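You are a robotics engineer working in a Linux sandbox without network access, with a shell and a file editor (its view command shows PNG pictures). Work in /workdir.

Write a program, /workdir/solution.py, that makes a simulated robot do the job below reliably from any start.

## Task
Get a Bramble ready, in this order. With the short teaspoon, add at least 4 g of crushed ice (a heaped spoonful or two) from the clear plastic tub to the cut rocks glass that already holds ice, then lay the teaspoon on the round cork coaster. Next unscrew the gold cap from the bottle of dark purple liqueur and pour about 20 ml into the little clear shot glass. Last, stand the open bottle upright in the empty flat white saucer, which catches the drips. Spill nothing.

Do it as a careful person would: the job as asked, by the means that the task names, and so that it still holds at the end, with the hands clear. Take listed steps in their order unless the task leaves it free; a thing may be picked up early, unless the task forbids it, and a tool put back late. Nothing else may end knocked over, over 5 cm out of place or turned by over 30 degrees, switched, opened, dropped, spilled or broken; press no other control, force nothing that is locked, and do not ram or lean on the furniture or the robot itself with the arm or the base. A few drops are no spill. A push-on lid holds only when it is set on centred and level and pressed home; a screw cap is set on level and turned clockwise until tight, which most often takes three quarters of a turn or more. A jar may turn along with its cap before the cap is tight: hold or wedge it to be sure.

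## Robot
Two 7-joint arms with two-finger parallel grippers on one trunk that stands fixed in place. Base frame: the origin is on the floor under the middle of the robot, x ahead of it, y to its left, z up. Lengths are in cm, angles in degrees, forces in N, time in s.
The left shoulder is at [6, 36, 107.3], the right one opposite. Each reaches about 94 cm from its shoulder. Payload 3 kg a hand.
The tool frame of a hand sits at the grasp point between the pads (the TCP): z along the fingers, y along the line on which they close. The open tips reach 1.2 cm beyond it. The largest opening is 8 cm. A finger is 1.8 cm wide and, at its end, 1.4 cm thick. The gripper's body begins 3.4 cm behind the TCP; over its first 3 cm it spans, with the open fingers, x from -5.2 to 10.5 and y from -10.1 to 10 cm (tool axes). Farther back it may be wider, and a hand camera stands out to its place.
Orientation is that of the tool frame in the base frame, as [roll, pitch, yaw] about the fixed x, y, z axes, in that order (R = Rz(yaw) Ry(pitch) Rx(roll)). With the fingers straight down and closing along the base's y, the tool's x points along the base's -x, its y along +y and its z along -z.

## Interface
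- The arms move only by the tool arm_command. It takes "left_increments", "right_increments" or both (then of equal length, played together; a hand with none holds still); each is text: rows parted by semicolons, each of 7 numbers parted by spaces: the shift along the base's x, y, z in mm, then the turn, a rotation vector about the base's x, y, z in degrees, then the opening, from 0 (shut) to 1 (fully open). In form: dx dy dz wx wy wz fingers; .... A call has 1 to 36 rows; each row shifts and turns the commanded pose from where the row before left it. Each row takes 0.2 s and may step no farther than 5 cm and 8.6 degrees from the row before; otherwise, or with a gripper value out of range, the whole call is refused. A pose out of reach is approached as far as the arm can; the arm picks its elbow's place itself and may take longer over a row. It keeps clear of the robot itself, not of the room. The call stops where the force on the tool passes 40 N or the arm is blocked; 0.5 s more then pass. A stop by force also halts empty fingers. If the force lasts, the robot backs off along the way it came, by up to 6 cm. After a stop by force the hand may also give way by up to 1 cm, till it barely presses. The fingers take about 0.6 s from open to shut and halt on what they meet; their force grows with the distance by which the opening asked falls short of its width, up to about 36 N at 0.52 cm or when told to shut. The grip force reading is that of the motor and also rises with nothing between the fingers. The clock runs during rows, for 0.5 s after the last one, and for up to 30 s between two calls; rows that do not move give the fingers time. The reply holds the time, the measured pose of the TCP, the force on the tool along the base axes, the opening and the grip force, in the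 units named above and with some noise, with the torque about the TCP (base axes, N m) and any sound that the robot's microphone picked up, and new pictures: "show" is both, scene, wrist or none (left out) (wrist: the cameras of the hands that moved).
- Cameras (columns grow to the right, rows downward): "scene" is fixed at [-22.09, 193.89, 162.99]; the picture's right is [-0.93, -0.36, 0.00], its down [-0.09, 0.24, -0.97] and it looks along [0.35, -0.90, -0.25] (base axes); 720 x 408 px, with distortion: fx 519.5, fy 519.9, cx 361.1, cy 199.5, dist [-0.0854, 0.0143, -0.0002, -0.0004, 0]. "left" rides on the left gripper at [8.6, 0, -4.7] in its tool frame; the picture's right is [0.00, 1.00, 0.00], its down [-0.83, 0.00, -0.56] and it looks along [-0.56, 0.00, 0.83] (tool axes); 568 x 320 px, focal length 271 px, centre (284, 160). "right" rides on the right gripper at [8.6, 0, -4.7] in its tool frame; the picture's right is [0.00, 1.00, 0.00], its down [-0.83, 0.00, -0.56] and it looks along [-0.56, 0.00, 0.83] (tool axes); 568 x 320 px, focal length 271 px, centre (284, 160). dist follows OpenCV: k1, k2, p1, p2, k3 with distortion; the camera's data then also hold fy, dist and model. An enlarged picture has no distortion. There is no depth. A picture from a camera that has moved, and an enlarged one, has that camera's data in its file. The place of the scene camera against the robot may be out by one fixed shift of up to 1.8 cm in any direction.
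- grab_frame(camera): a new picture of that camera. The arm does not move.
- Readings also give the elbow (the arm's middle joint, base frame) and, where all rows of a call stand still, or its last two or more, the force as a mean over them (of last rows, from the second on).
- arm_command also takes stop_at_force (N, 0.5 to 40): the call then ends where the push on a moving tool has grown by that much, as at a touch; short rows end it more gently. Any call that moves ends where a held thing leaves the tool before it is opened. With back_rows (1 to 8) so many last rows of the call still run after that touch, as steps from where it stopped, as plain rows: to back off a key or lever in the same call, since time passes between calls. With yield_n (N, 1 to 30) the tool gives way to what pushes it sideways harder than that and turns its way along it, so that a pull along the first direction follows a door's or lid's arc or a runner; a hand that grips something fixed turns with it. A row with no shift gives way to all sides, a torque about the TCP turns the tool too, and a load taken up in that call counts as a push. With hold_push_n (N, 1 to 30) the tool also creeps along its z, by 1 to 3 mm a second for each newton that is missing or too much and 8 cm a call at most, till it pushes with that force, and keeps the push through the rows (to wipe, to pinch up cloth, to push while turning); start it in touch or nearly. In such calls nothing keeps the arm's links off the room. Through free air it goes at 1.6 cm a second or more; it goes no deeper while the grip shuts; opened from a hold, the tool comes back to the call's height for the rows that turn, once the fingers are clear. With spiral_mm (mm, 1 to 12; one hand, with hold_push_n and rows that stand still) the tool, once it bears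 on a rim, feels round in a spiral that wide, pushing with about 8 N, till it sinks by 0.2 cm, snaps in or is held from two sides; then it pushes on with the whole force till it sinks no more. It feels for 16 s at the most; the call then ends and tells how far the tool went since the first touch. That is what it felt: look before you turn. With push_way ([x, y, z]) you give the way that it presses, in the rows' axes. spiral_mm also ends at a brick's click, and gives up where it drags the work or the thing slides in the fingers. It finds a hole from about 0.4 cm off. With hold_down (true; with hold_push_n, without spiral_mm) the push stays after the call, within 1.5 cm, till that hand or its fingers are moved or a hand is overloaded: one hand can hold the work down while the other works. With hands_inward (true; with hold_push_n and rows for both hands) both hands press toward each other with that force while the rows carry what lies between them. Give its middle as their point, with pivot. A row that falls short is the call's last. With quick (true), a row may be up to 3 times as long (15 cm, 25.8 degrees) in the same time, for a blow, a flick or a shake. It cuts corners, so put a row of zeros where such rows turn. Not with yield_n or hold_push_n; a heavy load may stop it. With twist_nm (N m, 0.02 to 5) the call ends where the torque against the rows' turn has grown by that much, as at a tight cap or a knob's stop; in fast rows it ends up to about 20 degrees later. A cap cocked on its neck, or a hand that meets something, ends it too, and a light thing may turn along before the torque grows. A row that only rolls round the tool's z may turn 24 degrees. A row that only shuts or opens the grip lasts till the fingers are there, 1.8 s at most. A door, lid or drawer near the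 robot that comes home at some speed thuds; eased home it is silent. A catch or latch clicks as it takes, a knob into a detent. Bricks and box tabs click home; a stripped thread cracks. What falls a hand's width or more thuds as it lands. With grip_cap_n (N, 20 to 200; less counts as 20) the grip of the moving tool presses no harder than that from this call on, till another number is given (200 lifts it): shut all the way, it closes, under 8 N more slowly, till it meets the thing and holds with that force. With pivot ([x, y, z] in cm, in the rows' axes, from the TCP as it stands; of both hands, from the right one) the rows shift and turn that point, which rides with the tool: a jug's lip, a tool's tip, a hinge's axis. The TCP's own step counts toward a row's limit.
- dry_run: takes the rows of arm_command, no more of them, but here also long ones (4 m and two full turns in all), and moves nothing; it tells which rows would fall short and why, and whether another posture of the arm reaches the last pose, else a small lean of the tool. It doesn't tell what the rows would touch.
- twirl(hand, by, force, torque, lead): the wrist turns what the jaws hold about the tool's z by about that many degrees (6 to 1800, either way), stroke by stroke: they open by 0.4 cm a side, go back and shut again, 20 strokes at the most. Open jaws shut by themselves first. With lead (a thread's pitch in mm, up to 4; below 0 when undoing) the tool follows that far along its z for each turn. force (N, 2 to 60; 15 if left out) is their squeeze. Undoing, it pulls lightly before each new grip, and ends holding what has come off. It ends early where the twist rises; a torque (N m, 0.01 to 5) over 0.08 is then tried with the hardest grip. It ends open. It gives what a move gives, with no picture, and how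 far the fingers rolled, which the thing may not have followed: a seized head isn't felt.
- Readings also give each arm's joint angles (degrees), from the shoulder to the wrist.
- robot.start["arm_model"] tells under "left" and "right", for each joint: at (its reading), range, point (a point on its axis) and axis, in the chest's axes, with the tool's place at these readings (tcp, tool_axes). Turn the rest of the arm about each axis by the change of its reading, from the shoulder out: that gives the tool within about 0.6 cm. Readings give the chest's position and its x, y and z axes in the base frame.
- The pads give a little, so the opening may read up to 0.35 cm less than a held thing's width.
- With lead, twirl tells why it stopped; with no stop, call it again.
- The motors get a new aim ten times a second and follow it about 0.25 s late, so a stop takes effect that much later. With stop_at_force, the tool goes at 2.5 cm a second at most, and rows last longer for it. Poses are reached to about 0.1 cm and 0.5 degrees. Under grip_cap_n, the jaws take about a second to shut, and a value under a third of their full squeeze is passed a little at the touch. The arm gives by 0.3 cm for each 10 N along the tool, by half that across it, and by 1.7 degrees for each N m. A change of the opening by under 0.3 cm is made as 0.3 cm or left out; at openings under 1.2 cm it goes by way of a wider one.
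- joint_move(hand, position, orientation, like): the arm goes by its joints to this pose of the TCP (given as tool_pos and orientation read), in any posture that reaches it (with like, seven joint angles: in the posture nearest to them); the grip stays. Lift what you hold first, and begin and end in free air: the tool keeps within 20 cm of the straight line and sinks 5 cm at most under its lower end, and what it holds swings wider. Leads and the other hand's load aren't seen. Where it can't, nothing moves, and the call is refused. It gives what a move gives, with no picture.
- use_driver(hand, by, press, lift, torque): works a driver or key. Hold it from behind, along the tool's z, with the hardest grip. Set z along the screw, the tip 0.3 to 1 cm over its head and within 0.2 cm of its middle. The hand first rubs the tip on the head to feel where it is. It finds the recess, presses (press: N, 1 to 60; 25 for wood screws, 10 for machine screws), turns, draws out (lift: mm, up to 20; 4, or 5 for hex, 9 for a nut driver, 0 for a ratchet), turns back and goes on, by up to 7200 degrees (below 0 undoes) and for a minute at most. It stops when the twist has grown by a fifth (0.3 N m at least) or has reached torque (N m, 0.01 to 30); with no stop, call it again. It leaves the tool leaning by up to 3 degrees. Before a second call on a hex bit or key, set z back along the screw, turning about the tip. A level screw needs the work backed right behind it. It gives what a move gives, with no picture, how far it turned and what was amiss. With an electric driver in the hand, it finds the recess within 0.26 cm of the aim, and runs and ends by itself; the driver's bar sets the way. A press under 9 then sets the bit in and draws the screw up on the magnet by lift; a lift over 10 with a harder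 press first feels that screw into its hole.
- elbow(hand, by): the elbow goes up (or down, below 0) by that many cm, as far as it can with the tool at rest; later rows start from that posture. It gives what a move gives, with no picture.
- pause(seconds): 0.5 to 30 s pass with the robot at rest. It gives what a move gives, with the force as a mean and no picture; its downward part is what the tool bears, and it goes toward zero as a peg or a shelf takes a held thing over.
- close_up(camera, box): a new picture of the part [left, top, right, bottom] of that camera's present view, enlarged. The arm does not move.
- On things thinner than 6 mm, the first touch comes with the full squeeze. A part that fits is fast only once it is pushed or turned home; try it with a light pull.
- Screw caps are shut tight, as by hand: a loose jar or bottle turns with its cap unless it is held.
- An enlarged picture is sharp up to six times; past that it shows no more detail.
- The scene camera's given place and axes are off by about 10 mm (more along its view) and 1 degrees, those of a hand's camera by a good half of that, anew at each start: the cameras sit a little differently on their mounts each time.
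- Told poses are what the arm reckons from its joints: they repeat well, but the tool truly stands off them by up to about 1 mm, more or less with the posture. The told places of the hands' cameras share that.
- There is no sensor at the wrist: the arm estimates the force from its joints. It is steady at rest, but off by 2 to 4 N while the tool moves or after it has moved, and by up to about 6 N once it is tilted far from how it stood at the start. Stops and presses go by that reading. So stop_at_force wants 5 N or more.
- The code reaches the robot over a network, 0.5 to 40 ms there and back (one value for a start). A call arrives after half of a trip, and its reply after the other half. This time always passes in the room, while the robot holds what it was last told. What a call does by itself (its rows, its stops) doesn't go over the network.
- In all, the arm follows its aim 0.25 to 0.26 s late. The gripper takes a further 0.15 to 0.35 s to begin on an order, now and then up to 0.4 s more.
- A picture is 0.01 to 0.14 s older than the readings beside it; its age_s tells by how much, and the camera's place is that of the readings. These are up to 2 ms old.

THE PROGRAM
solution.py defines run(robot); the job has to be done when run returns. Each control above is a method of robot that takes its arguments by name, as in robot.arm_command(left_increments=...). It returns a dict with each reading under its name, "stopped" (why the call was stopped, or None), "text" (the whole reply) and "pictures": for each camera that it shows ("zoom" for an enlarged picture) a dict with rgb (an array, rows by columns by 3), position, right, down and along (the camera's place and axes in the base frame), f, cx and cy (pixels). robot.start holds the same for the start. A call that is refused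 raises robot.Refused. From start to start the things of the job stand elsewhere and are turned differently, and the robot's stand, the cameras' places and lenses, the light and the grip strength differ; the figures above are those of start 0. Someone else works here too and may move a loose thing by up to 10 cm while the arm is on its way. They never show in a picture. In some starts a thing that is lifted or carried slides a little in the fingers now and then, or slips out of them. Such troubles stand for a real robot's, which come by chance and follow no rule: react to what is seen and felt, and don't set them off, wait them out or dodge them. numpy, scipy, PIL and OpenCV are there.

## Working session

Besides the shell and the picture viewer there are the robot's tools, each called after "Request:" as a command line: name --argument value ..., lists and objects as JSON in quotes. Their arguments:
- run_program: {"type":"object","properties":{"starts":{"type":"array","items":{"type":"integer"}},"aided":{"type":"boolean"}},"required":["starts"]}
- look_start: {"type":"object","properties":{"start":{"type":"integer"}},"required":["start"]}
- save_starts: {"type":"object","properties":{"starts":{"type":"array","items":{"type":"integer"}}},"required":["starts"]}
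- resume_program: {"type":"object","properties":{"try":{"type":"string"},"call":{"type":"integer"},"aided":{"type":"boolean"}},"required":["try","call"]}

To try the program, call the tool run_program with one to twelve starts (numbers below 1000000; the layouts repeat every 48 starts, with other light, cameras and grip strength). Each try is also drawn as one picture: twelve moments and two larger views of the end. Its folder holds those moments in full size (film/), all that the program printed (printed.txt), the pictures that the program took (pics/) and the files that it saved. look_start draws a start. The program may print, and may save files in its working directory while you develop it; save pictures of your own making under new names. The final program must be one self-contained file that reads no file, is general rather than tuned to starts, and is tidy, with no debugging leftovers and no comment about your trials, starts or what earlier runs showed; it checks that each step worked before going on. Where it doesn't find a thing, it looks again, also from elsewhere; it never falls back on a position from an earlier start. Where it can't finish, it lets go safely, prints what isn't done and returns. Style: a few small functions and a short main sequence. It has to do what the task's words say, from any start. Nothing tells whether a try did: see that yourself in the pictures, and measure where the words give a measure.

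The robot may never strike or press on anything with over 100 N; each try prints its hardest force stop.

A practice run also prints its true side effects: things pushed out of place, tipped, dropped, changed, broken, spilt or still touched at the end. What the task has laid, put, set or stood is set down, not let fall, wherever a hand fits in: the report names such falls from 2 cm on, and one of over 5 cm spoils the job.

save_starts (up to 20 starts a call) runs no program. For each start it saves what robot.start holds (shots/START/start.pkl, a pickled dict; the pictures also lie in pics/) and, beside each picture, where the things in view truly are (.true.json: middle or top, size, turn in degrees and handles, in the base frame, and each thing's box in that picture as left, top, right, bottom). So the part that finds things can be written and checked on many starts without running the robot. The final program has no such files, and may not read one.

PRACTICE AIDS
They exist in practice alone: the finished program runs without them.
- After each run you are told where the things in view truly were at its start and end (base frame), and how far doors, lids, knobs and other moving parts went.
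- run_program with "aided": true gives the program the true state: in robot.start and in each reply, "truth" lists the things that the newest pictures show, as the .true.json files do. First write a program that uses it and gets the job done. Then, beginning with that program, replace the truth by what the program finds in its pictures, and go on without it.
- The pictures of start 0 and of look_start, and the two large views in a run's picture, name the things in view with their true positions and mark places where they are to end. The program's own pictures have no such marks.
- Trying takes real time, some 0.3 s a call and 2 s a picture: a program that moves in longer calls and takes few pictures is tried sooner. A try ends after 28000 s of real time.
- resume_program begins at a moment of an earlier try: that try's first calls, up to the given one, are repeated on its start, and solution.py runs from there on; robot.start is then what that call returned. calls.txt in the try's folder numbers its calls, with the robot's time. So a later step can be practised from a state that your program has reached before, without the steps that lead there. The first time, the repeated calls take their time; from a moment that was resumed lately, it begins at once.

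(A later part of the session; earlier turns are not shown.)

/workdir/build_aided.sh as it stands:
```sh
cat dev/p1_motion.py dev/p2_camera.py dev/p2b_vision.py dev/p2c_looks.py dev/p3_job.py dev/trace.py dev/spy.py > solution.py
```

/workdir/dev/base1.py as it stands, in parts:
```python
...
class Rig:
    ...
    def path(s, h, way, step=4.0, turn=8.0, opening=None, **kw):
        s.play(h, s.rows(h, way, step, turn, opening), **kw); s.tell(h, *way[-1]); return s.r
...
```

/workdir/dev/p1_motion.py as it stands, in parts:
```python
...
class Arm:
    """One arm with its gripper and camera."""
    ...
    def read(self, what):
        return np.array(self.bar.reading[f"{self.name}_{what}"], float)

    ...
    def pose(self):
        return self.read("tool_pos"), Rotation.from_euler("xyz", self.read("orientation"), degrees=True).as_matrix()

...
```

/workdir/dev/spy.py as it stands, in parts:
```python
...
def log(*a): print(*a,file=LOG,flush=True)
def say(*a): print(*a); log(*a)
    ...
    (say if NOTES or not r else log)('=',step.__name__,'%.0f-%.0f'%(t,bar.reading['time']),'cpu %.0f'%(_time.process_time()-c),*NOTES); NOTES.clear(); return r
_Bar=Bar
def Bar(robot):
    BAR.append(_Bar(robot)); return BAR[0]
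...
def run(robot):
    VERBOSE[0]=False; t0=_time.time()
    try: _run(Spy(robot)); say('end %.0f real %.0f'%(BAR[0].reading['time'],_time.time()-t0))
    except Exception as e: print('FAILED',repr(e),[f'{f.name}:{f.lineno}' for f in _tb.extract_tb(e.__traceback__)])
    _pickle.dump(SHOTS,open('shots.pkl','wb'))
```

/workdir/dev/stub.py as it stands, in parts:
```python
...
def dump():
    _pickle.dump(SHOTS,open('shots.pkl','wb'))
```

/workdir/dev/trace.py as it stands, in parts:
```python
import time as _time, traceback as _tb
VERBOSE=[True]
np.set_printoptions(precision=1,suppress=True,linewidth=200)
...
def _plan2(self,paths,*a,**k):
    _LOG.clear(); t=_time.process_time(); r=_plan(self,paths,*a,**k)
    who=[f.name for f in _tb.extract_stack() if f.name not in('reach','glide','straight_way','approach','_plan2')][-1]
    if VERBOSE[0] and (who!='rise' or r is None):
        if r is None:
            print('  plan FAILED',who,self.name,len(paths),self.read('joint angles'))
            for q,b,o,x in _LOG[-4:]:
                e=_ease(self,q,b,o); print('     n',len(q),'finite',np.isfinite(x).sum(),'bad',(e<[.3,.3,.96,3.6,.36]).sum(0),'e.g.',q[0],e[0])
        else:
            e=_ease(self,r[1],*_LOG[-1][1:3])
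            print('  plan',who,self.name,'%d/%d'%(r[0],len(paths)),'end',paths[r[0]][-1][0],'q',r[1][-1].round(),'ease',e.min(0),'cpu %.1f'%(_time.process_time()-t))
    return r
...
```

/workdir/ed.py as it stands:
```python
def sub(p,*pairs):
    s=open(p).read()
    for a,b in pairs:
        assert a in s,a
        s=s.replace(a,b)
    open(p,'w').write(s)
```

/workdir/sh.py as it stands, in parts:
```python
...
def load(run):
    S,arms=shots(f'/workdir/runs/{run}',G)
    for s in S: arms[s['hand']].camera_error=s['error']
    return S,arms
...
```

Request:
run_program --starts '[32,33,34,35,36,37,38,39,40,41,42,43]'

```text
start 32: the program ran to its end; ended at 838 s after 677 calls; force stops 0; side effects: none; picture: runs/039_start32/film.png
truly, at the start (base frame, cm): teaspoon middle [60.5, 10.2, 90.7], turned -127.0 degrees; ice tub middle [77.0, 20.0, 94.3], turned 90.0 degrees; cut rocks glass middle [73.3, -7.0, 94.8], turned 6.0 degrees; spare coaster middle [60.5, 25.2, 90.3], turned -117.0 degrees; blackberry liqueur bottle middle [64.2, -18.9, 101.1], turned 63.0 degrees; shot glass middle [63.0, -11.0, 93.0], turned 90.0 degrees; lemon slice dish middle [71.7, -38.2, 90.9], turned -158.0 degrees; lid middle [64.2, -18.9, 111.6], turned 63.0 degrees; spirit measure middle [89.5, -22.5, 95.4], turned 90.0 degrees; steel shaker middle [94.5, -32.5, 99.8], turned 90.0 degrees
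truly, at the end (base frame, cm): teaspoon middle [60.5, 26.2, 91.2], turned -80.0 degrees; ice tub middle [77.0, 20.0, 94.3], turned 90.0 degrees; cut rocks glass middle [73.3, -7.0, 94.8], turned 6.0 degrees; spare coaster middle [60.7, 25.2, 90.3], turned -117.0 degrees; blackberry liqueur bottle middle [71.2, -38.1, 101.6], turned 40.0 degrees; shot glass middle [63.0, -11.0, 93.0], turned 90.0 degrees; lemon slice dish middle [71.7, -38.2, 90.9], turned -158.0 degrees
truly, parts that move: top bar drawer unit drawer slides from 0 (shut) to 475 (open) mm: 0 at the start, 0 to 0 on the way, 0 at the end
Setback: the left arm has no clear way.
Setback: the left arm has no clear way.
Setback: the left arm has no clear way.
Setback: the left arm did not get there: it fell short.
Setback: the left arm did not get there: it fell short.
Setback: the left arm did not get there: it fell short.
Done: the ice is in, and 21 ml are poured.

start 33: the program ran to its end; ended at 371 s after 296 calls; force stops 0; side effects: none; picture: runs/039_start33/film.png
truly, at the start (base frame, cm): teaspoon middle [51.5, 22.4, 90.7], turned 167.0 degrees; ice tub middle [67.0, 25.0, 94.3], turned 90.0 degrees; cut rocks glass middle [54.9, 7.8, 94.8], turned 40.0 degrees; spare coaster middle [49.6, 34.5, 90.3], turned -47.0 degrees; blackberry liqueur bottle middle [67.9, -30.9, 101.1], turned -175.0 degrees; shot glass middle [51.8, -6.4, 93.0], turned -152.0 degrees; lemon slice dish middle [54.1, -34.7, 90.9], turned 78.0 degrees; lid middle [67.9, -30.9, 111.6], turned -175.0 degrees
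truly, at the end (base frame, cm): teaspoon middle [49.7, 35.1, 91.2], turned -100.0 degrees; ice tub middle [67.0, 25.0, 94.3], turned 90.0 degrees; cut rocks glass middle [54.9, 7.8, 94.8], turned 40.0 degrees; spare coaster middle [49.6, 34.5, 90.3], turned -47.0 degrees; blackberry liqueur bottle middle [68.1, -27.0, 101.1], turned 166.0 degrees; shot glass middle [51.8, -6.4, 93.0], turned -152.0 degrees; lemon slice dish middle [54.1, -34.7, 90.9], turned 78.0 degrees; lemon half middle [53.0, -75.0, 94.0], turned 140.0 degrees; lemon half middle [59.0, -66.5, 94.0], turned -170.0 degrees
truly, parts that move: top bar drawer unit drawer slides from 0 (shut) to 475 (open) mm: 0 at the start, 0 to 0 on the way, 0 at the end
Setback: the right arm has no clear way.
Setback: the right arm has no clear way.
Setback: the right arm has no clear way.
Setback: the right arm has no clear way.
Setback: the right arm has no clear way.
Setback: the right arm has no clear way.
Setback: the right arm has no clear way.
Not done: unscrewing the cap, putting the cap down, pouring the liqueur, standing the bottle in the saucer.

start 34: the program ran to its end; ended at 369 s after 307 calls; force stops 0; side effects: none; picture: runs/039_start34/film.png
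truly, at the start (base frame, cm): teaspoon middle [57.8, 10.5, 90.7], turned 99.0 degrees; ice tub middle [77.0, 25.0, 94.3], turned 90.0 degrees; cut rocks glass middle [76.5, 5.0, 94.8], turned 131.0 degrees; spare coaster middle [60.0, 27.6, 90.3], turned -64.0 degrees; blackberry liqueur bottle middle [71.8, -15.6, 101.1], turned -93.0 degrees; shot glass middle [71.5, -6.0, 93.0], turned -67.0 degrees; lemon slice dish middle [66.4, -30.4, 90.9], turned 126.0 degrees; lid middle [71.8, -15.6, 111.6], turned -93.0 degrees
truly, at the end (base frame, cm): teaspoon middle [60.0, 28.5, 91.2], turned -80.0 degrees; ice tub middle [77.0, 25.0, 94.3], turned 90.0 degrees; cut rocks glass middle [76.5, 5.0, 94.8], turned 131.0 degrees; spare coaster middle [60.1, 27.6, 90.3], turned -64.0 degrees; blackberry liqueur bottle middle [66.4, -30.7, 101.6], turned -99.0 degrees; shot glass middle [71.5, -6.0, 93.0], turned -67.0 degrees; lemon slice dish middle [66.4, -30.4, 90.9], turned 126.0 degrees
truly, parts that move: top bar drawer unit drawer slides from 0 (shut) to 475 (open) mm: 0 at the start, 0 to 0 on the way, 0 at the end
Done: the ice is in, and 21 ml are poured.

start 35: the program ran to its end; ended at 500 s after 383 calls; force stops 0; side effects: none; picture: runs/039_start35/film.png
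truly, at the start (base frame, cm): teaspoon middle [56.3, 19.0, 90.7], turned -140.0 degrees; ice tub middle [72.0, 25.0, 94.3], turned 90.0 degrees; cut rocks glass middle [71.8, -0.7, 94.8], turned 54.0 degrees; spare coaster middle [56.5, 40.0, 90.3], turned 80.0 degrees; blackberry liqueur bottle middle [74.0, -35.6, 101.1], turned -44.0 degrees; shot glass middle [58.1, -3.2, 93.0], turned -65.0 degrees; lemon slice dish middle [59.0, -38.5, 90.9], turned 84.0 degrees; lid middle [74.0, -35.6, 111.6], turned -44.0 degrees
truly, at the end (base frame, cm): teaspoon middle [56.6, 40.5, 91.2], turned -80.0 degrees; ice tub middle [72.0, 25.0, 94.3], turned 90.0 degrees; cut rocks glass middle [71.8, -0.7, 94.8], turned 54.0 degrees; spare coaster middle [56.5, 39.9, 90.3], turned 80.0 degrees; blackberry liqueur bottle middle [59.0, -38.3, 101.6], turned -49.0 degrees; shot glass middle [58.1, -3.2, 93.0], turned -65.0 degrees; lemon slice dish middle [59.0, -38.5, 90.9], turned 84.0 degrees; lemon half middle [58.0, -75.0, 94.0], turned 140.0 degrees
Setback: the teaspoon has been moved.
Done: the ice is in, and 20 ml are poured.

start 36: the program ran to its end; ended at 437 s after 331 calls; force stops 0; side effects: none; picture: runs/039_start36/film.png
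truly, at the start (base frame, cm): teaspoon middle [59.0, 23.0, 90.7], turned 127.0 degrees; ice tub middle [77.0, 25.0, 94.3], turned 90.0 degrees; cut rocks glass middle [72.6, 6.8, 94.8], turned 146.0 degrees; spare coaster middle [65.5, 44.5, 90.3], turned 166.0 degrees; blackberry liqueur bottle middle [60.4, 6.2, 101.1], turned 131.0 degrees; shot glass middle [61.6, -6.4, 93.0], turned -74.0 degrees; lemon slice dish middle [64.6, -37.3, 90.9], turned -155.0 degrees; lid middle [60.4, 6.2, 111.6], turned 131.0 degrees
truly, at the end (base frame, cm): teaspoon middle [65.4, 45.0, 91.2], turned -80.0 degrees; ice tub middle [77.0, 25.0, 94.3], turned 90.0 degrees; cut rocks glass middle [72.6, 6.8, 94.8], turned 146.0 degrees; spare coaster middle [65.5, 44.5, 90.3], turned 166.0 degrees; blackberry liqueur bottle middle [64.5, -37.2, 101.6], turned 121.0 degrees; shot glass middle [61.6, -6.4, 93.0], turned -74.0 degrees; lemon slice dish middle [64.6, -37.3, 90.9], turned -155.0 degrees
truly, parts that move: top bar drawer unit drawer slides from 0 (shut) to 475 (open) mm: 0 at the start, 0 to 0 on the way, 0 at the end
Done: the ice is in, and 21 ml are poured.

start 37: the program ran to its end; ended at 479 s after 354 calls; force stops 0; side effects: none; picture: runs/039_start37/film.png
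truly, at the start (base frame, cm): teaspoon middle [61.7, 21.7, 90.7], turned -155.0 degrees; ice tub middle [77.0, 25.0, 94.3], turned 90.0 degrees; cut rocks glass middle [76.3, 8.4, 94.8], turned 58.0 degrees; spare coaster middle [69.7, 43.4, 90.3], turned 122.0 degrees; blackberry liqueur bottle middle [72.9, -13.0, 101.1], turned -130.0 degrees; shot glass middle [63.3, 1.9, 93.0], turned -146.0 degrees; lemon slice dish middle [73.4, -31.3, 90.9], turned -74.0 degrees; lid middle [72.9, -13.0, 111.6], turned -130.0 degrees
truly, at the end (base frame, cm): teaspoon middle [75.6, 47.1, 91.2], turned -80.0 degrees; ice tub middle [77.0, 25.0, 94.3], turned 90.0 degrees; cut rocks glass middle [76.3, 8.4, 94.8], turned 58.0 degrees; spare coaster middle [75.7, 46.0, 90.3], turned 121.0 degrees; blackberry liqueur bottle middle [73.2, -31.3, 101.6], turned -144.0 degrees; shot glass middle [63.3, 1.9, 93.0], turned -146.0 degrees; lemon slice dish middle [73.4, -31.3, 90.9], turned -74.0 degrees
truly, parts that move: top bar drawer unit drawer slides from 0 (shut) to 475 (open) mm: 0 at the start, 0 to 0 on the way, 0 at the end
Setback: the left arm did not get there: stopped in row 1 (left hand): the held thing left the tool; the commanded pose is now the measured one.
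Setback: the cap has slipped out.
Done: the ice is in, and 21 ml are poured.

start 38: the program ran to its end; ended at 464 s after 371 calls; force stops 0; side effects: none; picture: runs/039_start38/film.png
truly, at the start (base frame, cm): teaspoon middle [54.8, 19.4, 90.7], turned -169.0 degrees; ice tub middle [72.0, 20.0, 94.3], turned 90.0 degrees; cut rocks glass middle [64.7, 1.5, 94.8], turned 166.0 degrees; spare coaster middle [60.0, 39.7, 90.3], turned 164.0 degrees; blackberry liqueur bottle middle [53.4, -21.5, 101.1], turned -17.0 degrees; shot glass middle [62.6, -10.3, 93.0], turned -141.0 degrees; lemon slice dish middle [67.2, -33.5, 90.9], turned 94.0 degrees; lid middle [53.4, -21.5, 111.6], turned -17.0 degrees
truly, at the end (base frame, cm): teaspoon middle [60.0, 40.3, 91.2], turned -80.0 degrees; ice tub middle [72.0, 20.0, 94.3], turned 90.0 degrees; cut rocks glass middle [64.7, 1.5, 94.8], turned 166.0 degrees; spare coaster middle [60.0, 39.7, 90.3], turned 164.0 degrees; blackberry liqueur bottle middle [67.3, -33.1, 101.6], turned -27.0 degrees; shot glass middle [62.6, -10.3, 93.0], turned -141.0 degrees; lemon slice dish middle [67.2, -33.5, 90.9], turned 95.0 degrees
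Setback: the bottle has slid in the fingers.
Done: the ice is in, and 20 ml are poured.

start 39: the program ran to its end; ended at 373 s after 298 calls; force stops 0; side effects: none; picture: runs/039_start39/film.png
truly, at the start (base frame, cm): teaspoon middle [57.5, 19.1, 90.7], turned -90.0 degrees; ice tub middle [72.0, 25.0, 94.3], turned 90.0 degrees; cut rocks glass middle [73.4, 8.6, 94.8], turned 2.0 degrees; spare coaster middle [54.6, 39.5, 90.3], turned -152.0 degrees; blackberry liqueur bottle middle [54.0, -10.5, 101.1], turned 146.0 degrees; shot glass middle [59.7, 1.9, 93.0], turned -92.0 degrees; lemon slice dish middle [67.2, -34.7, 90.9], turned -119.0 degrees; lid middle [54.0, -10.5, 111.6], turned 146.0 degrees; steel shaker middle [89.5, -27.5, 99.8], turned 90.0 degrees; bar spoon middle [81.6, -34.5, 91.4], turned 91.0 degrees; spirit measure middle [84.5, -17.5, 95.4], turned 90.0 degrees
truly, at the end (base frame, cm): teaspoon middle [54.6, 40.0, 91.2], turned -80.0 degrees; ice tub middle [72.0, 25.0, 94.3], turned 90.0 degrees; cut rocks glass middle [73.4, 8.6, 94.8], turned 2.0 degrees; spare coaster middle [54.6, 39.5, 90.3], turned -152.0 degrees; blackberry liqueur bottle middle [66.8, -34.6, 101.6], turned 102.0 degrees; shot glass middle [59.7, 1.9, 93.0], turned -92.0 degrees; lemon slice dish middle [67.2, -34.7, 90.9], turned -119.0 degrees; lemon half middle [58.0, -75.0, 94.0], turned 140.0 degrees
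truly, parts that move: cat's switch slides from 0 (shut) to 8 (open) mm: 0 at the start, 0 to 0 on the way, 0 at the end
Done: the ice is in, and 21 ml are poured.

start 40: the program ran to its end; ended at 422 s after 328 calls; force stops 0; side effects: none; picture: runs/039_start40/film.png
truly, at the start (base frame, cm): teaspoon middle [56.8, 20.6, 90.7], turned -78.0 degrees; ice tub middle [77.0, 25.0, 94.3], turned 90.0 degrees; cut rocks glass middle [74.7, -2.7, 94.8], turned 113.0 degrees; spare coaster middle [67.7, 42.0, 90.3], turned 90.0 degrees; blackberry liqueur bottle middle [57.5, -13.1, 101.1], turned 109.0 degrees; shot glass middle [61.7, -4.3, 93.0], turned 51.0 degrees; lemon slice dish middle [65.3, -40.0, 90.9], turned -141.0 degrees; lid middle [57.5, -13.1, 111.6], turned 109.0 degrees
truly, at the end (base frame, cm): teaspoon middle [67.6, 42.5, 91.2], turned -80.0 degrees; ice tub middle [77.0, 25.0, 94.3], turned 90.0 degrees; cut rocks glass middle [74.7, -2.7, 94.8], turned 113.0 degrees; spare coaster middle [67.7, 41.9, 90.3], turned 90.0 degrees; blackberry liqueur bottle middle [65.7, -38.8, 101.6], turned 60.0 degrees; shot glass middle [61.7, -4.3, 93.0], turned 51.0 degrees; lemon slice dish middle [65.3, -40.0, 90.9], turned -141.0 degrees
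truly, parts that move: top bar drawer unit drawer slides from 0 (shut) to 475 (open) mm: 0 at the start, 0 to 0 on the way, 0 at the end
Setback: the left arm did not get there: stopped in row 6 (left hand): the held thing left the tool; the commanded pose is now the measured one.
Done: the ice is in, and 21 ml are poured.

start 41: the program ran to its end; ended at 490 s after 385 calls; force stops 0; side effects: none; picture: runs/039_start41/film.png
truly, at the start (base frame, cm): teaspoon middle [54.1, 18.1, 90.7], turned -107.0 degrees; ice tub middle [67.0, 25.0, 94.3], turned 90.0 degrees; cut rocks glass middle [67.1, 5.1, 94.8], turned 107.0 degrees; spare coaster middle [48.2, 33.3, 90.3], turned 11.0 degrees; blackberry liqueur bottle middle [48.1, 2.5, 101.1], turned 151.0 degrees; shot glass middle [57.0, -4.9, 93.0], turned 123.0 degrees; lemon slice dish middle [63.2, -35.3, 90.9], turned -80.0 degrees; lid middle [48.1, 2.5, 111.6], turned 151.0 degrees; steel shaker middle [84.5, -27.5, 99.8], turned 90.0 degrees; spirit measure middle [79.5, -17.5, 95.4], turned 90.0 degrees; bar spoon middle [76.6, -34.5, 91.4], turned 91.0 degrees
truly, at the end (base frame, cm): teaspoon middle [48.2, 33.9, 91.2], turned -100.0 degrees; ice tub middle [67.0, 25.0, 94.3], turned 90.0 degrees; cut rocks glass middle [67.1, 5.1, 94.8], turned 106.0 degrees; spare coaster middle [48.1, 33.3, 90.3], turned 11.0 degrees; blackberry liqueur bottle middle [63.4, -35.3, 101.6], turned 170.0 degrees; shot glass middle [57.0, -4.9, 93.0], turned 123.0 degrees; lemon slice dish middle [63.2, -35.3, 90.9], turned -80.0 degrees; lemon half middle [53.0, -75.0, 94.0], turned 140.0 degrees; lemon half middle [59.0, -66.5, 94.0], turned -170.0 degrees; lid middle [49.0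, 44.7, 91.0], turned 132.0 degrees
Setback: the teaspoon has been moved.
Done: the ice is in, and 21 ml are poured.

start 42: the program ran to its end; ended at 469 s after 359 calls; force stops 0; side effects: none; picture: runs/039_start42/film.png
truly, at the start (base frame, cm): teaspoon middle [58.4, 19.1, 90.7], turned -110.0 degrees; ice tub middle [77.0, 25.0, 94.3], turned 90.0 degrees; cut rocks glass middle [70.9, 2.8, 94.8], turned -47.0 degrees; spare coaster middle [58.9, 34.3, 90.3], turned 64.0 degrees; blackberry liqueur bottle middle [72.8, -25.2, 101.1], turned -3.0 degrees; shot glass middle [68.8, -7.6, 93.0], turned -63.0 degrees; lemon slice dish middle [69.5, -44.8, 90.9], turned 112.0 degrees; lid middle [72.8, -25.2, 111.6], turned -3.0 degrees
truly, at the end (base frame, cm): teaspoon middle [58.9, 34.9, 91.2], turned -100.0 degrees; ice tub middle [77.0, 25.0, 94.3], turned 90.0 degrees; cut rocks glass middle [70.9, 2.8, 94.8], turned -47.0 degrees; spare coaster middle [58.9, 34.3, 90.3], turned 64.0 degrees; blackberry liqueur bottle middle [69.3, -44.8, 101.6], turned -51.0 degrees; shot glass middle [68.8, -7.6, 93.0], turned -63.0 degrees; lemon slice dish middle [69.5, -44.8, 90.9], turned 112.0 degrees
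Done: the ice is in, and 18 ml are poured.

start 43: the program ran to its end; ended at 400 s after 309 calls; force stops 0; side effects: none; picture: runs/039_start43/film.png
truly, at the start (base frame, cm): teaspoon middle [54.3, 21.4, 90.7], turned 17.0 degrees; ice tub middle [72.0, 20.0, 94.3], turned 90.0 degrees; cut rocks glass middle [70.8, -3.7, 94.8], turned -177.0 degrees; spare coaster middle [60.4, 39.5, 90.3], turned 101.0 degrees; blackberry liqueur bottle middle [74.7, -30.2, 101.1], turned -94.0 degrees; shot glass middle [62.1, -9.6, 93.0], turned -10.0 degrees; lemon slice dish middle [63.0, -47.8, 90.9], turned 81.0 degrees; lid middle [74.7, -30.2, 111.6], turned -94.0 degrees
truly, at the end (base frame, cm): teaspoon middle [60.1, 41.1, 91.1], turned -80.0 degrees; ice tub middle [72.0, 20.0, 94.3], turned 90.0 degrees; cut rocks glass middle [70.8, -3.7, 94.8], turned -177.0 degrees; spare coaster middle [60.5, 39.2, 90.3], turned 102.0 degrees; blackberry liqueur bottle middle [62.6, -47.2, 101.6], turned -110.0 degrees; shot glass middle [62.1, -9.6, 93.0], turned -10.0 degrees; lemon slice dish middle [63.0, -47.8, 90.9], turned 81.0 degrees
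truly, parts that move: kitchen scale tare button slides from 0 (shut) to 2 (open) mm: -0 at the start, -0 to -0 on the way, -0 at the end
Done: the ice is in, and 19 ml are poured.
```

View /workdir/runs/039_start33/film.png

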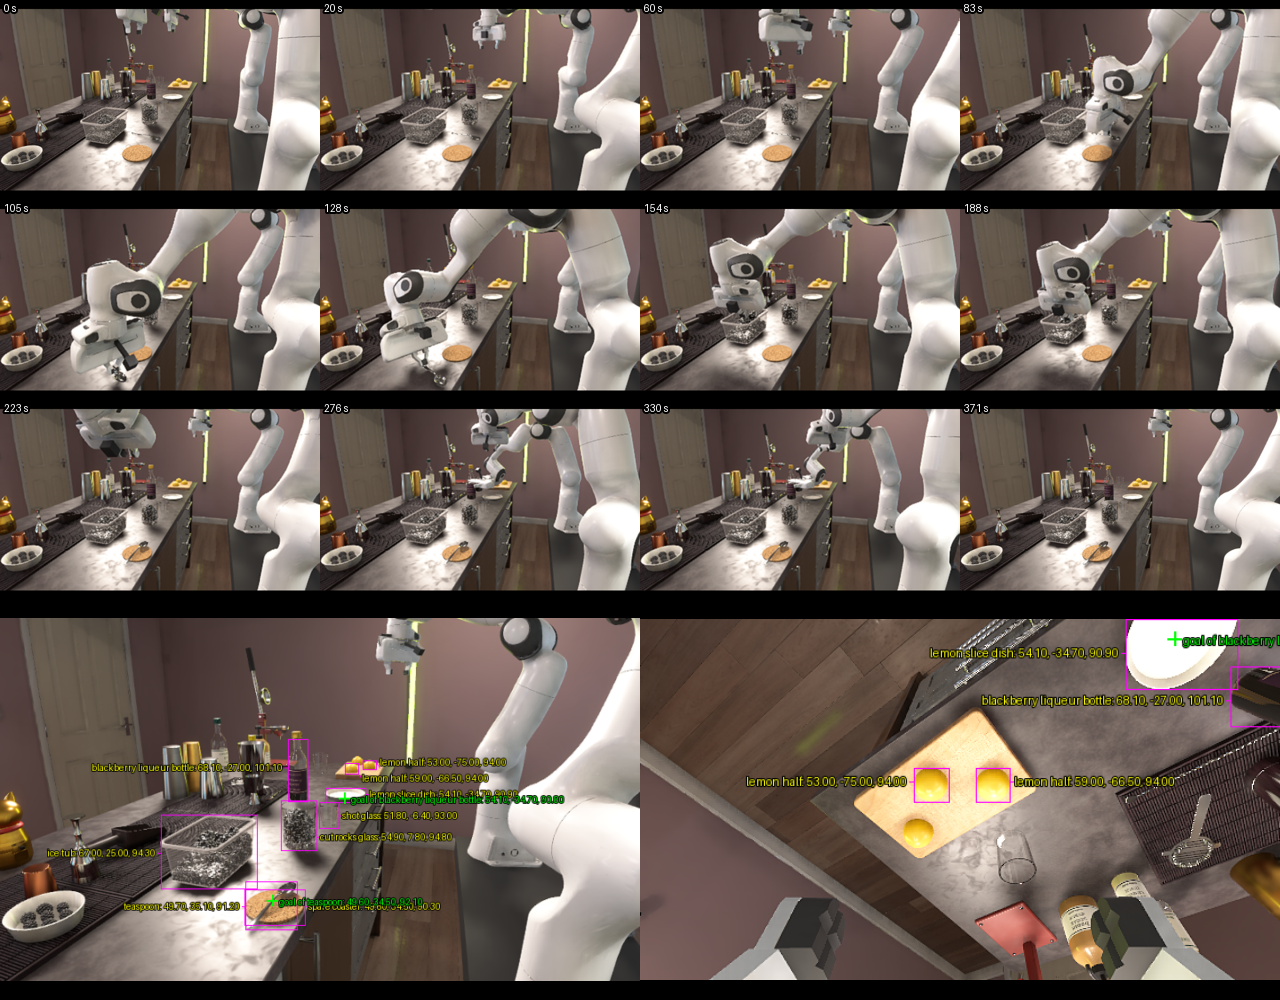

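Request:
save_starts --starts '[32,33,34,35,36,37,38,39,40,41,42,43]'

```text
shots/32: start.pkl, pics/000_scene.true.json, pics/000_right.true.json, pics/000_left.true.json
shots/33: start.pkl, pics/000_scene.true.json, pics/000_right.true.json, pics/000_left.true.json
shots/34: start.pkl, pics/000_scene.true.json, pics/000_right.true.json, pics/000_left.true.json
shots/35: start.pkl, pics/000_scene.true.json, pics/000_right.true.json, pics/000_left.true.json
shots/36: start.pkl, pics/000_scene.true.json, pics/000_right.true.json, pics/000_left.true.json
shots/37: start.pkl, pics/000_scene.true.json, pics/000_right.true.json, pics/000_left.true.json
shots/38: start.pkl, pics/000_scene.true.json, pics/000_right.true.json, pics/000_left.true.json
shots/39: start.pkl, pics/000_scene.true.json, pics/000_right.true.json, pics/000_left.true.json
shots/40: start.pkl, pics/000_scene.true.json, pics/000_right.true.json, pics/000_left.true.json
shots/41: start.pkl, pics/000_scene.true.json, pics/000_right.true.json, pics/000_left.true.json
shots/42: start.pkl, pics/000_scene.true.json, pics/000_right.true.json, pics/000_left.true.json
shots/43: start.pkl, pics/000_scene.true.json, pics/000_right.true.json, pics/000_left.true.json
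```

```bash
cd /workdir && cat dev/mock.py; ls runs/039_start33 runs/039_start33/pics | head -60
```

```text
"""kinematic mock: python3 dev/mock.py starts..."""
import sys,time,traceback; sys.path.insert(0,'/workdir/dev')
import numpy as np
from scipy.spatial.transform import Rotation
from io_ import things,start
NAMES={'teaspoon':'teaspoon','ice tub':'tub','cut rocks glass':'rocks glass','spare coaster':'coaster','blackberry liqueur bottle':'bottle','shot glass':'shot glass','lemon slice dish':'saucer'}
def build(s):
    G={}
    exec(open('/workdir/dev/p1_motion.py').read(),G)
    exec(open('/workdir/dev/p2_camera.py').read(),G)
    T=things(s)
    exec(open('/workdir/dev/trace.py').read(),G); G['VERBOSE'][0]=V
    def survey(bar):
        G['BAR']=bar
        bar.places={v:(*T[k]['centre'][:2],T[k]['yaw'] if v in('tub','teaspoon') else 0) for k,v in NAMES.items()}
        t=bar.places['tub']; h=(t[2]%180)-90
        bar.edge=(*(G['over'](t)-24*G['toward'](h))[:2],h); al=[bar.along_and_depth(q)[0] for q in bar.places.values()]; bar.fence(min(al)-25,max(80,max(a+G['SHAPES'][n][0] for a,n in zip(al,bar.places))+3))
    exec(open('/workdir/dev/p2b_vision.py').read(),G); exec(open('/workdir/dev/p2c_looks.py').read(),G)
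    G['survey']=survey
    G['find']=lambda bar,name,arm=None,looks=8: bar.places[name]
    G['sight']=lambda *a: True
    G['snapshot']=G['close_up']=lambda *a: None; G['refit']=lambda *a: 1
    G['shifted']=lambda P,n,e,*a:(e,n=='cap')
    G['ice_sites']=lambda arm:[np.array([x,y,z]) for x,y,z in[(x,y,z) for (x,y),z in zip(G['product']((-4,-3,-2,0,2,3,4),(-2,0,2)),(6.6,6.,5.8,6.4,6.,5.8,5.8,5.6,5.,4.8,4.6,4.2,4.2,3.8,2.8,4.,2.8,2.8,3.4,2.8,2.8))]]
    L=[0]
    def sl(arm):
        if traceback.extract_stack()[-2].name=='recover': return 0
        L[0]^=1; return L[0]
    G['spoonfuls']=sl
    exec(compile(open('/workdir/dev/p3_job.py').read(),'/workdir/dev/p3_job.py','exec'),G)
    G['trickle']=lambda holder,watcher,glass,way,t: (print('   way',way,holder.read('joint angles').round(),watcher.read('joint angles').round()) if V else 0, holder.follow([G['pouring_pose'](holder,glass,way,90)]))
    return G
class Robot:
    class Refused(Exception): pass
    def __init__(s,k,G):
        s.start=start(k); s.G=G; s.r={a:b for a,b in s.start.items() if a!='pictures'}; s.r['stopped']=None
        s.L={h:G['Linkage'](s.start,h) for h in('left','right')}
    def set(s,h,q):
        p,R,_,_=s.L[h].forward(q[None]); s.r=dict(s.r)
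        s.r[h+'_joint angles']=q; s.r[h+'_tool_pos']=p[0]; s.r[h+'_orientation']=Rotation.from_matrix(R[0]).as_euler('xyz',degrees=True)
    def arm_command(s,left_increments=None,right_increments=None,**kw):
        h='left' if left_increments else 'right'
        rows=np.array([[float(v) for v in r.split()] for r in (left_increments or right_increments).split(';')])
        p=np.array(s.r[h+'_tool_pos']); R=Rotation.from_euler('xyz',s.r[h+'_orientation'],degrees=True).as_matrix(); q=np.array(s.r[h+'_joint angles'])[None]
        for r in rows:
            assert np.linalg.norm(r[:3])<=50 and np.linalg.norm(r[3:6])<=8.6
            p=p+r[:3]/10; R=Rotation.from_rotvec(r[3:6],degrees=True).as_matrix()@R
            q,ok=s.L[h].solve(q,p[None],R[None],3,7)
        s.set(h,q[0]); o=rows[-1][6]; w=s.r[h+'_width']
        if o>0: s.r[h+'_width']=8*o
        elif w>7.9: s.r[h+'_width']=5.8
        elif abs(w-4.8)<.01: s.r[h+'_width']=2.7
        elif abs(w-2.8)<.01: s.r[h+'_width']=.6
        s.r['time']+=.5+.2*len(rows); return s.r
    def dry_run(s,left_increments=None,right_increments=None):
        h='left' if left_increments else 'right'
        rows=np.array([[float(v) for v in r.split()] for r in (left_increments or right_increments).split(';')])
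        p=np.array(s.r[h+'_tool_pos']); R=Rotation.from_euler('xyz',s.r[h+'_orientation'],degrees=True).as_matrix(); q=np.array(s.r[h+'_joint angles'])[None]
        for k,r in enumerate(rows):
            n=int(max(np.linalg.norm(r[:3])/25,np.linalg.norm(r[3:6])/6))+1
            for _ in range(n):
                p=p+r[:3]/10/n; R=Rotation.from_rotvec(r[3:6]/n,degrees=True).as_matrix()@R
                q,ok=s.L[h].solve(q,p[None],R[None],3,7)
                if not ok[0]: return {h+' hand would fall short':'row %d'%k,'text':'row %d'%k}
        return {}
    def joint_move(s,hand,position,orientation,like):
        s.set(hand,np.array(like)); s.r['time']+=2.5; return s.r
    def pause(s,seconds): return s.r
    def twirl(s,hand,**kw): s.r=dict(s.r); s.r[hand+'_width']=2.98; s.r['time']+=33; return s.r
V='-v' in sys.argv
if __name__=='__main__':
    import io,contextlib
    for k in [int(a) for a in sys.argv[1:] if a!='-v']:
        G=build(k); r=Robot(k,G); t=time.time(); buf=io.StringIO()
        try:
            with contextlib.redirect_stdout(sys.stdout if V else buf): G['run'](r)
            print(k,'ok' if 'Not done' not in buf.getvalue() else 'FAIL',round(r.r['time']),'cpu %.0f'%(time.time()-t),[l for l in buf.getvalue().split('\n') if l[:4] in('Setb','Not ')],flush=True)
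        except Exception as e:
            tb=traceback.extract_tb(e.__traceback__)
            print(k,'FAIL',repr(e),[f'{f.name}:{f.lineno}' for f in tb[2:]],flush=True)
runs/039_start33:
calls.txt
film
film.png
pics
printed.txt
solution.py

runs/039_start33/pics:
000_left.json
000_left.png
000_right.json
000_right.png
000_scene.json
000_scene.png
001_left.json
001_left.png
002_right.json
002_right.png
007_left.json
007_left.png
011_left.json
011_left.png
016_left.json
016_left.png
024_right.json
024_right.png
028_right.json
028_right.png
033_right.json
033_right.png
041_left.json
041_left.png
051_left.json
051_left.png
052_zoom.json
052_zoom.png
055_zoom.json
055_zoom.png
063_left.json
063_left.png
065_left.json
065_left.png
075_left.json
075_left.png
097_left.json
097_left.png
100_left.json
100_left.png
107_left.json
107_left.png
114_left.json
114_left.png
121_left.json
121_left.png
123_left.json
123_left.png
130_left.json
130_left.png
131_left.json
```

```bash
cd /workdir && export OMP_NUM_THREADS=1 OPENBLAS_NUM_THREADS=1; (python3 dev/mock.py 32 34 35 36 37 38 > /tmp/m1.txt &  python3 dev/mock.py 33 39 40 41 42 43 > /tmp/m2.txt; wait); cat /tmp/m1.txt /tmp/m2.txt | cut -c1-250; sed -n 175,296p runs/039_start33/calls.txt | awk '{printf "%s:%s:%s ",$1,$2,$4}'; echo; python3 - <<'E'
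import json,glob
for f in sorted(glob.glob('/workdir/runs/039_start33/pics/2*.json'))[:8]:
    d=json.load(open(f)); print(f[-16:],{k:d[k] for k in d if k in('position','along')})
E
```

```text
32 ok 268 cpu 21 []
34 ok 232 cpu 16 []
35 ok 269 cpu 18 []
36 ok 262 cpu 21 []
37 ok 269 cpu 16 []
38 ok 261 cpu 17 []
33 ok 268 cpu 26 []
39 ok 293 cpu 37 ['Setback: the left arm did not get there: it fell short.']
40 ok 235 cpu 13 []
41 ok 261 cpu 20 []
42 ok 267 cpu 17 []
43 ok 232 cpu 19 []
175:240.9:joint_move 176:240.9:dry_run 177:241.6:arm_command 178:242.4:joint_move 179:242.4:dry_run 180:243.1:arm_command 181:244.2:joint_move 182:244.2:dry_run 183:244.9:arm_command 184:245.7:joint_move 185:245.7:dry_run 186:246.4:arm_command 187:247.6:joint_move 188:247.6:dry_run 189:248.3:arm_command 190:251.6:joint_move 191:251.6:dry_run 192:252.5:arm_command 193:252.5:grab_frame 194:253.0:dry_run 195:254.7:arm_command 196:257.7:joint_move 197:257.7:dry_run 198:259.0:arm_command 199:259.0:grab_frame 200:259.4:dry_run 201:260.7:arm_command 202:264.4:joint_move 203:264.4:dry_run 204:265.5:arm_command 205:265.5:grab_frame 206:266.0:dry_run 207:267.3:arm_command 208:271.8:joint_move 209:271.8:dry_run 210:273.5:arm_command 211:273.5:grab_frame 212:274.0:dry_run 213:275.7:arm_command 214:278.8:joint_move 215:278.8:dry_run 216:280.1:arm_command 217:280.1:grab_frame 218:280.6:dry_run 219:282.4:arm_command 220:286.2:joint_move 221:286.2:dry_run 222:287.3:arm_command 223:287.3:grab_frame 224:288.6:dry_run 225:289.9:arm_command 226:293.4:joint_move 227:293.4:dry_run 228:294.1:arm_command 229:295.2:joint_move 230:295.2:dry_run 231:295.9:arm_command 232:296.7:joint_move 233:296.7:dry_run 234:297.4:arm_command 235:299.7:joint_move 236:299.7:dry_run 237:301.1:arm_command 238:302.9:joint_move 239:302.9:dry_run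 240:304.4:arm_command 241:306.4:joint_move 242:306.4:dry_run 243:307.9:arm_command 244:312.6:joint_move 245:312.6:dry_run 246:313.5:arm_command 247:313.5:grab_frame 248:314.0:dry_run 249:315.1:arm_command 250:318.1:joint_move 251:318.1:dry_run 252:319.4:arm_command 253:319.4:grab_frame 254:319.8:dry_run 255:321.1:arm_command 256:324.0:joint_move 257:324.0:dry_run 258:325.1:arm_command 259:325.1:grab_frame 260:325.6:dry_run 261:326.7:arm_command 262:329.9:joint_move 263:329.9:dry_run 264:331.1:arm_command 265:331.1:grab_frame 266:331.5:dry_run 267:332.8:arm_command 268:336.4:joint_move 269:336.4:dry_run 270:337.5:arm_command 271:337.5:grab_frame 272:337.9:dry_run 273:339.0:arm_command 274:342.9:joint_move 275:342.9:dry_run 276:344.0:arm_command 277:344.0:grab_frame 278:345.4:dry_run 279:346.7:arm_command 280:349.1:joint_move 281:349.1:dry_run 282:350.6:arm_command 283:351.8:joint_move 284:351.9:dry_run 285:352.6:arm_command 286:354.2:dry_run 287:356.1:arm_command 288:357.8:arm_command 289:361.6:arm_command 290:362.7:arm_command 291:365.2:arm_command 292:365.2:dry_run 293:366.7:arm_command 294:370.2:joint_move 295:370.2:dry_run 296:370.9:arm_command 
cs/220_left.json {'position': [49.97, 16.37, 121.21], 'along': [0.2306, -0.3977, -0.888]}
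cs/226_left.json {'position': [49.79, 44.12, 116.7], 'along': [-0.0013, -0.4561, -0.8899]}
cs/233_left.json {'position': [60.06, -11.12, 119.46], 'along': [-0.3961, 0.2258, -0.8901]}
cs/239_left.json {'position': [54.18, -11.83, 106.97], 'along': [-0.0073, -0.8853, -0.4649]}
cs/246_left.json {'position': [58.64, 29.74, 120.63], 'along': [0.3978, -0.2283, -0.8886]}
cs/252_left.json {'position': [54.4, 43.46, 117.07], 'along': [-0.2274, -0.3989, -0.8884]}
cs/278_left.json {'position': [63.07, 12.54, 121.23], 'along': [-0.3949, -0.2288, -0.8897]}
cs/284_left.json {'position': [44.8, 42.66, 116.77], 'along': [0.2227, -0.3952, -0.8912]}
```

```bash
cd /workdir && sed -i 's/print(/_out(/g' dev/trace.py && sed -i 's/^VERBOSE=\[True\]/VERBOSE=[True]; _out=print/' dev/trace.py && python3 - <<'E'
from ed import sub
sub('dev/spy.py',
("VERBOSE[0]=False; t0=_time.time()","t0=_time.time()"),
("_Bar=Bar\n","""_out=log; STATES=[]
_plan3=Arm.plan
def _plan4(self,*a,**k):
    r=_plan3(self,*a,**k); b=self.bar
    STATES.append(dict(ok=r is not None,arm=self.name,who=[f.name for f in _tb.extract_stack()][-7:-1],call=CALLS[0],reading={x:y for x,y in b.reading.items() if x not in('pictures','truth','arm_model')},loads=[(x.held,x.hold,x.opening) for x in b.arms],places=dict(b.places),edge=b.edge,clutter=list(b.clutter)))
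    return r
Arm.plan=_plan4
_follow=Arm.follow
def _follow2(self,path,*a,**k):
    try: return _follow(self,path,*a,**k)
    except Setback as e:
        if 'fell short' in str(e): say('  short',[f.name for f in _tb.extract_stack()][-5:-1],self.pose[0]-path[-1][0],self.read('joint angles'),'call',CALLS[0]); log(self.bar.reading['text'][:400])
        raise
Arm.follow=_follow2
_Bar=Bar
"""),
("    _pickle.dump(SHOTS,open('shots.pkl','wb'))","    _pickle.dump(SHOTS,open('shots.pkl','wb')); _pickle.dump(STATES,open('states.pkl','wb'))"),
)
sub('dev/trace.py',("'approach','_plan2')","'approach','_plan2','_plan4')"))
E
bash build_aided.sh; python3 dev/mock.py 0
```

```text
0 ok 229 cpu 13 []
```

Request:
run_program --starts '[32,33,37,39]' --aided true

```text
start 32: the program ran to its end; ended at 529 s after 434 calls; force stops 0; side effects: none; picture: runs/041_start32/film.png
truly, at the start (base frame, cm): teaspoon middle [60.5, 10.2, 90.7], turned -127.0 degrees; ice tub middle [77.0, 20.0, 94.3], turned 90.0 degrees; cut rocks glass middle [73.3, -7.0, 94.8], turned 6.0 degrees; spare coaster middle [60.5, 25.2, 90.3], turned -117.0 degrees; blackberry liqueur bottle middle [64.2, -18.9, 101.1], turned 63.0 degrees; shot glass middle [63.0, -11.0, 93.0], turned 90.0 degrees; lemon slice dish middle [71.7, -38.2, 90.9], turned -158.0 degrees; lid middle [64.2, -18.9, 111.6], turned 63.0 degrees; spirit measure middle [89.5, -22.5, 95.4], turned 90.0 degrees; steel shaker middle [94.5, -32.5, 99.8], turned 90.0 degrees
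truly, at the end (base frame, cm): teaspoon middle [60.0, 24.8, 91.2], turned 40.0 degrees; ice tub middle [77.0, 20.0, 94.3], turned 90.0 degrees; cut rocks glass middle [73.3, -7.0, 94.8], turned 6.0 degrees; spare coaster middle [60.6, 25.3, 90.3], turned -118.0 degrees; blackberry liqueur bottle middle [71.3, -38.5, 101.6], turned 40.0 degrees; shot glass middle [63.0, -11.0, 93.0], turned 90.0 degrees; lemon slice dish middle [71.7, -38.2, 90.9], turned -158.0 degrees
= survey 0-53 cpu 25 roc 0.1 coa 0.1 bot 0.0 sho 0.1 sau 0.2 tub 0.1 tea 0.0 board 86
Setback: the left arm has no clear way.
= add_ice 53-270 cpu 59 ice 3.0-6.8 0.19 ice 2.8-6.6 1.66 0.32
  sight bottle right True miss 1.0/0 ['0.65'] shot 37 t 300.2
  sight bottle right True miss 1.0/0 ['0.57', '0.55'] shot 38 t 301.5
= uncap 294-370 cpu 3 slid 0.4 cap [-0.   0.1  0. ] 0.83
  sight shot glass left False miss 0.1/0 ['0.29', '0.42'] shot 42 t 419.4
= pour 392-500 cpu 16 86.0:0 86.6:3 86.6:5 86.6:7 86.6:8 86.6:10 86.6:12 86.6:13 86.9:14 87.4:15 87.4:17 87.4:19 82.3:22
  sight bottle right True miss 1.0/0 ['0.59', '0.59'] shot 87 t 517.9
= stand_bottle 500-529 cpu 2 slid 0.2
Done: the ice is in, and 22 ml are poured.
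end 529 real 983

start 33: the program ran to its end; ended at 364 s after 296 calls; force stops 0; side effects: none; picture: runs/041_start33/film.png
truly, at the start (base frame, cm): teaspoon middle [51.5, 22.4, 90.7], turned 167.0 degrees; ice tub middle [67.0, 25.0, 94.3], turned 90.0 degrees; cut rocks glass middle [54.9, 7.8, 94.8], turned 40.0 degrees; spare coaster middle [49.6, 34.5, 90.3], turned -47.0 degrees; blackberry liqueur bottle middle [67.9, -30.9, 101.1], turned -175.0 degrees; shot glass middle [51.8, -6.4, 93.0], turned -152.0 degrees; lemon slice dish middle [54.1, -34.7, 90.9], turned 78.0 degrees; lid middle [67.9, -30.9, 111.6], turned -175.0 degrees
truly, at the end (base frame, cm): teaspoon middle [49.7, 35.3, 91.2], turned -101.0 degrees; ice tub middle [67.0, 25.0, 94.3], turned 90.0 degrees; cut rocks glass middle [54.9, 7.8, 94.8], turned 40.0 degrees; spare coaster middle [49.8, 34.5, 90.3], turned -47.0 degrees; blackberry liqueur bottle middle [68.2, -29.9, 101.1], turned -175.0 degrees; shot glass middle [51.8, -6.4, 93.0], turned -152.0 degrees; lemon slice dish middle [54.1, -34.7, 90.9], turned 78.0 degrees; lemon half middle [53.0, -75.0, 94.0], turned 140.0 degrees; lemon half middle [59.0, -66.5, 94.0], turned -170.0 degrees
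truly, parts that move: top bar drawer unit drawer slides from 0 (shut) to 475 (open) mm: 0 at the start, 0 to 0 on the way, 0 at the end
= survey 0-51 cpu 25 roc 0.0 coa 0.0 bot 0.1 sho 0.1 sau 0.1 tub 0.2 tea 0.3 board 86
= add_ice 51-200 cpu 18 ice 3.2-7.2 0.97 0.28 1.15 0.30
  refit empty bowl False off [-0.  -0.  -0.1] 8 -> [-0.  -0.  -0.1] 8 True w 0.61 shot 30 0.39 0.40
Setback: the right arm has no clear way.
Setback: the right arm has no clear way.
Setback: the right arm has no clear way.
Setback: the right arm has no clear way.
Setback: the right arm has no clear way.
Setback: the right arm has no clear way.
Setback: the right arm has no clear way.
= uncap 224-344 cpu 22
Not done: unscrewing the cap, putting the cap down, pouring the liqueur, standing the bottle in the saucer.
end 364 real 519

start 37: the program ran to its end; ended at 455 s after 332 calls; force stops 0; side effects: none; picture: runs/041_start37/film.png
truly, at the start (base frame, cm): teaspoon middle [61.7, 21.7, 90.7], turned -155.0 degrees; ice tub middle [77.0, 25.0, 94.3], turned 90.0 degrees; cut rocks glass middle [76.3, 8.4, 94.8], turned 58.0 degrees; spare coaster middle [69.7, 43.4, 90.3], turned 122.0 degrees; blackberry liqueur bottle middle [72.9, -13.0, 101.1], turned -130.0 degrees; shot glass middle [63.3, 1.9, 93.0], turned -146.0 degrees; lemon slice dish middle [73.4, -31.3, 90.9], turned -74.0 degrees; lid middle [72.9, -13.0, 111.6], turned -130.0 degrees
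truly, at the end (base frame, cm): teaspoon middle [69.7, 43.8, 91.2], turned -80.0 degrees; ice tub middle [77.0, 25.0, 94.3], turned 90.0 degrees; cut rocks glass middle [76.3, 8.4, 94.8], turned 58.0 degrees; spare coaster middle [69.7, 43.4, 90.3], turned 122.0 degrees; blackberry liqueur bottle middle [73.0, -31.9, 101.6], turned -165.0 degrees; shot glass middle [63.3, 1.9, 93.0], turned -146.0 degrees; lemon slice dish middle [73.4, -31.3, 90.9], turned -74.0 degrees
truly, parts that move: top bar drawer unit drawer slides from 0 (shut) to 475 (open) mm: 0 at the start, 0 to 0 on the way, 0 at the end
= survey 0-53 cpu 25 roc 0.3 coa 0.3 bot 0.1 sho 0.2 sau 0.2 tub 0.1 tea 0.1 board 84
  refit empty bowl True off [-1.   0.  -0.5] 10 -> [ 0.1  0.  -0.3] 3 True w 0.55 shot 26 0.17 0.61
= add_ice 53-224 cpu 21 ice 3.0-6.8 1.63 1.03 1.69 0.78
= uncap 248-323 cpu 3 slid 0.2 cap [-0.1  0.1  0.3] 0.85
= pour 344-423 cpu 11 83.9:0 84.3:2 84.3:4 84.3:6 84.3:8 84.3:8 84.3:10 84.3:11 84.7:11 85.2:13 85.2:17 80.2:19
  sight bottle right True miss 0.9/0 ['0.67'] shot 81 t 442.7
= stand_bottle 423-455 cpu 2 slid -0.2
Done: the ice is in, and 19 ml are poured.
end 455 real 853

start 39: the program ran to its end; ended at 390 s after 318 calls; force stops 0; side effects: none; picture: runs/041_start39/film.png
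truly, at the start (base frame, cm): teaspoon middle [57.5, 19.1, 90.7], turned -90.0 degrees; ice tub middle [72.0, 25.0, 94.3], turned 90.0 degrees; cut rocks glass middle [73.4, 8.6, 94.8], turned 2.0 degrees; spare coaster middle [54.6, 39.5, 90.3], turned -152.0 degrees; blackberry liqueur bottle middle [54.0, -10.5, 101.1], turned 146.0 degrees; shot glass middle [59.7, 1.9, 93.0], turned -92.0 degrees; lemon slice dish middle [67.2, -34.7, 90.9], turned -119.0 degrees; lid middle [54.0, -10.5, 111.6], turned 146.0 degrees; steel shaker middle [89.5, -27.5, 99.8], turned 90.0 degrees; bar spoon middle [81.6, -34.5, 91.4], turned 91.0 degrees; spirit measure middle [84.5, -17.5, 95.4], turned 90.0 degrees
truly, at the end (base frame, cm): teaspoon middle [54.5, 40.2, 91.2], turned -80.0 degrees; ice tub middle [72.0, 25.0, 94.3], turned 90.0 degrees; cut rocks glass middle [73.4, 8.6, 94.8], turned 2.0 degrees; spare coaster middle [54.6, 39.5, 90.3], turned -152.0 degrees; blackberry liqueur bottle middle [66.8, -34.6, 101.6], turned 102.0 degrees; shot glass middle [59.7, 1.9, 93.0], turned -92.0 degrees; lemon slice dish middle [67.2, -34.7, 90.9], turned -119.0 degrees; lemon half middle [58.0, -75.0, 94.0], turned 140.0 degrees
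truly, parts that move: cat's switch slides from 0 (shut) to 8 (open) mm: 0 at the start, 0 to 0 on the way, 0 at the end
= survey 0-53 cpu 25 roc 0.0 coa 0.1 bot 0.1 sho 0.0 sau 0.1 tub 0.1 tea 0.3 board 86
  ** MOVED teaspoon [57.6 19.1 90.7] -> [54.  20.4 90.7] yaw -89.0 -88.0 tilt 2 t 82.2 84.7
= add_ice 53-176 cpu 18 ice 2.8-6.6 1.42 0.28 1.42 0.23
= uncap 200-261 cpu 4 slid 0.0 cap [-0.1  0.1 -0. ] 0.83
= pour 282-358 cpu 11 85.3:0 86.0:2 86.0:4 86.0:6 86.0:7 86.0:8 86.6:9 86.6:12 86.6:15 86.6:17 86.6:19 81.6:20
= stand_bottle 358-390 cpu 2 slid -0.2
Done: the ice is in, and 20 ml are poured.
end 390 real 681
```

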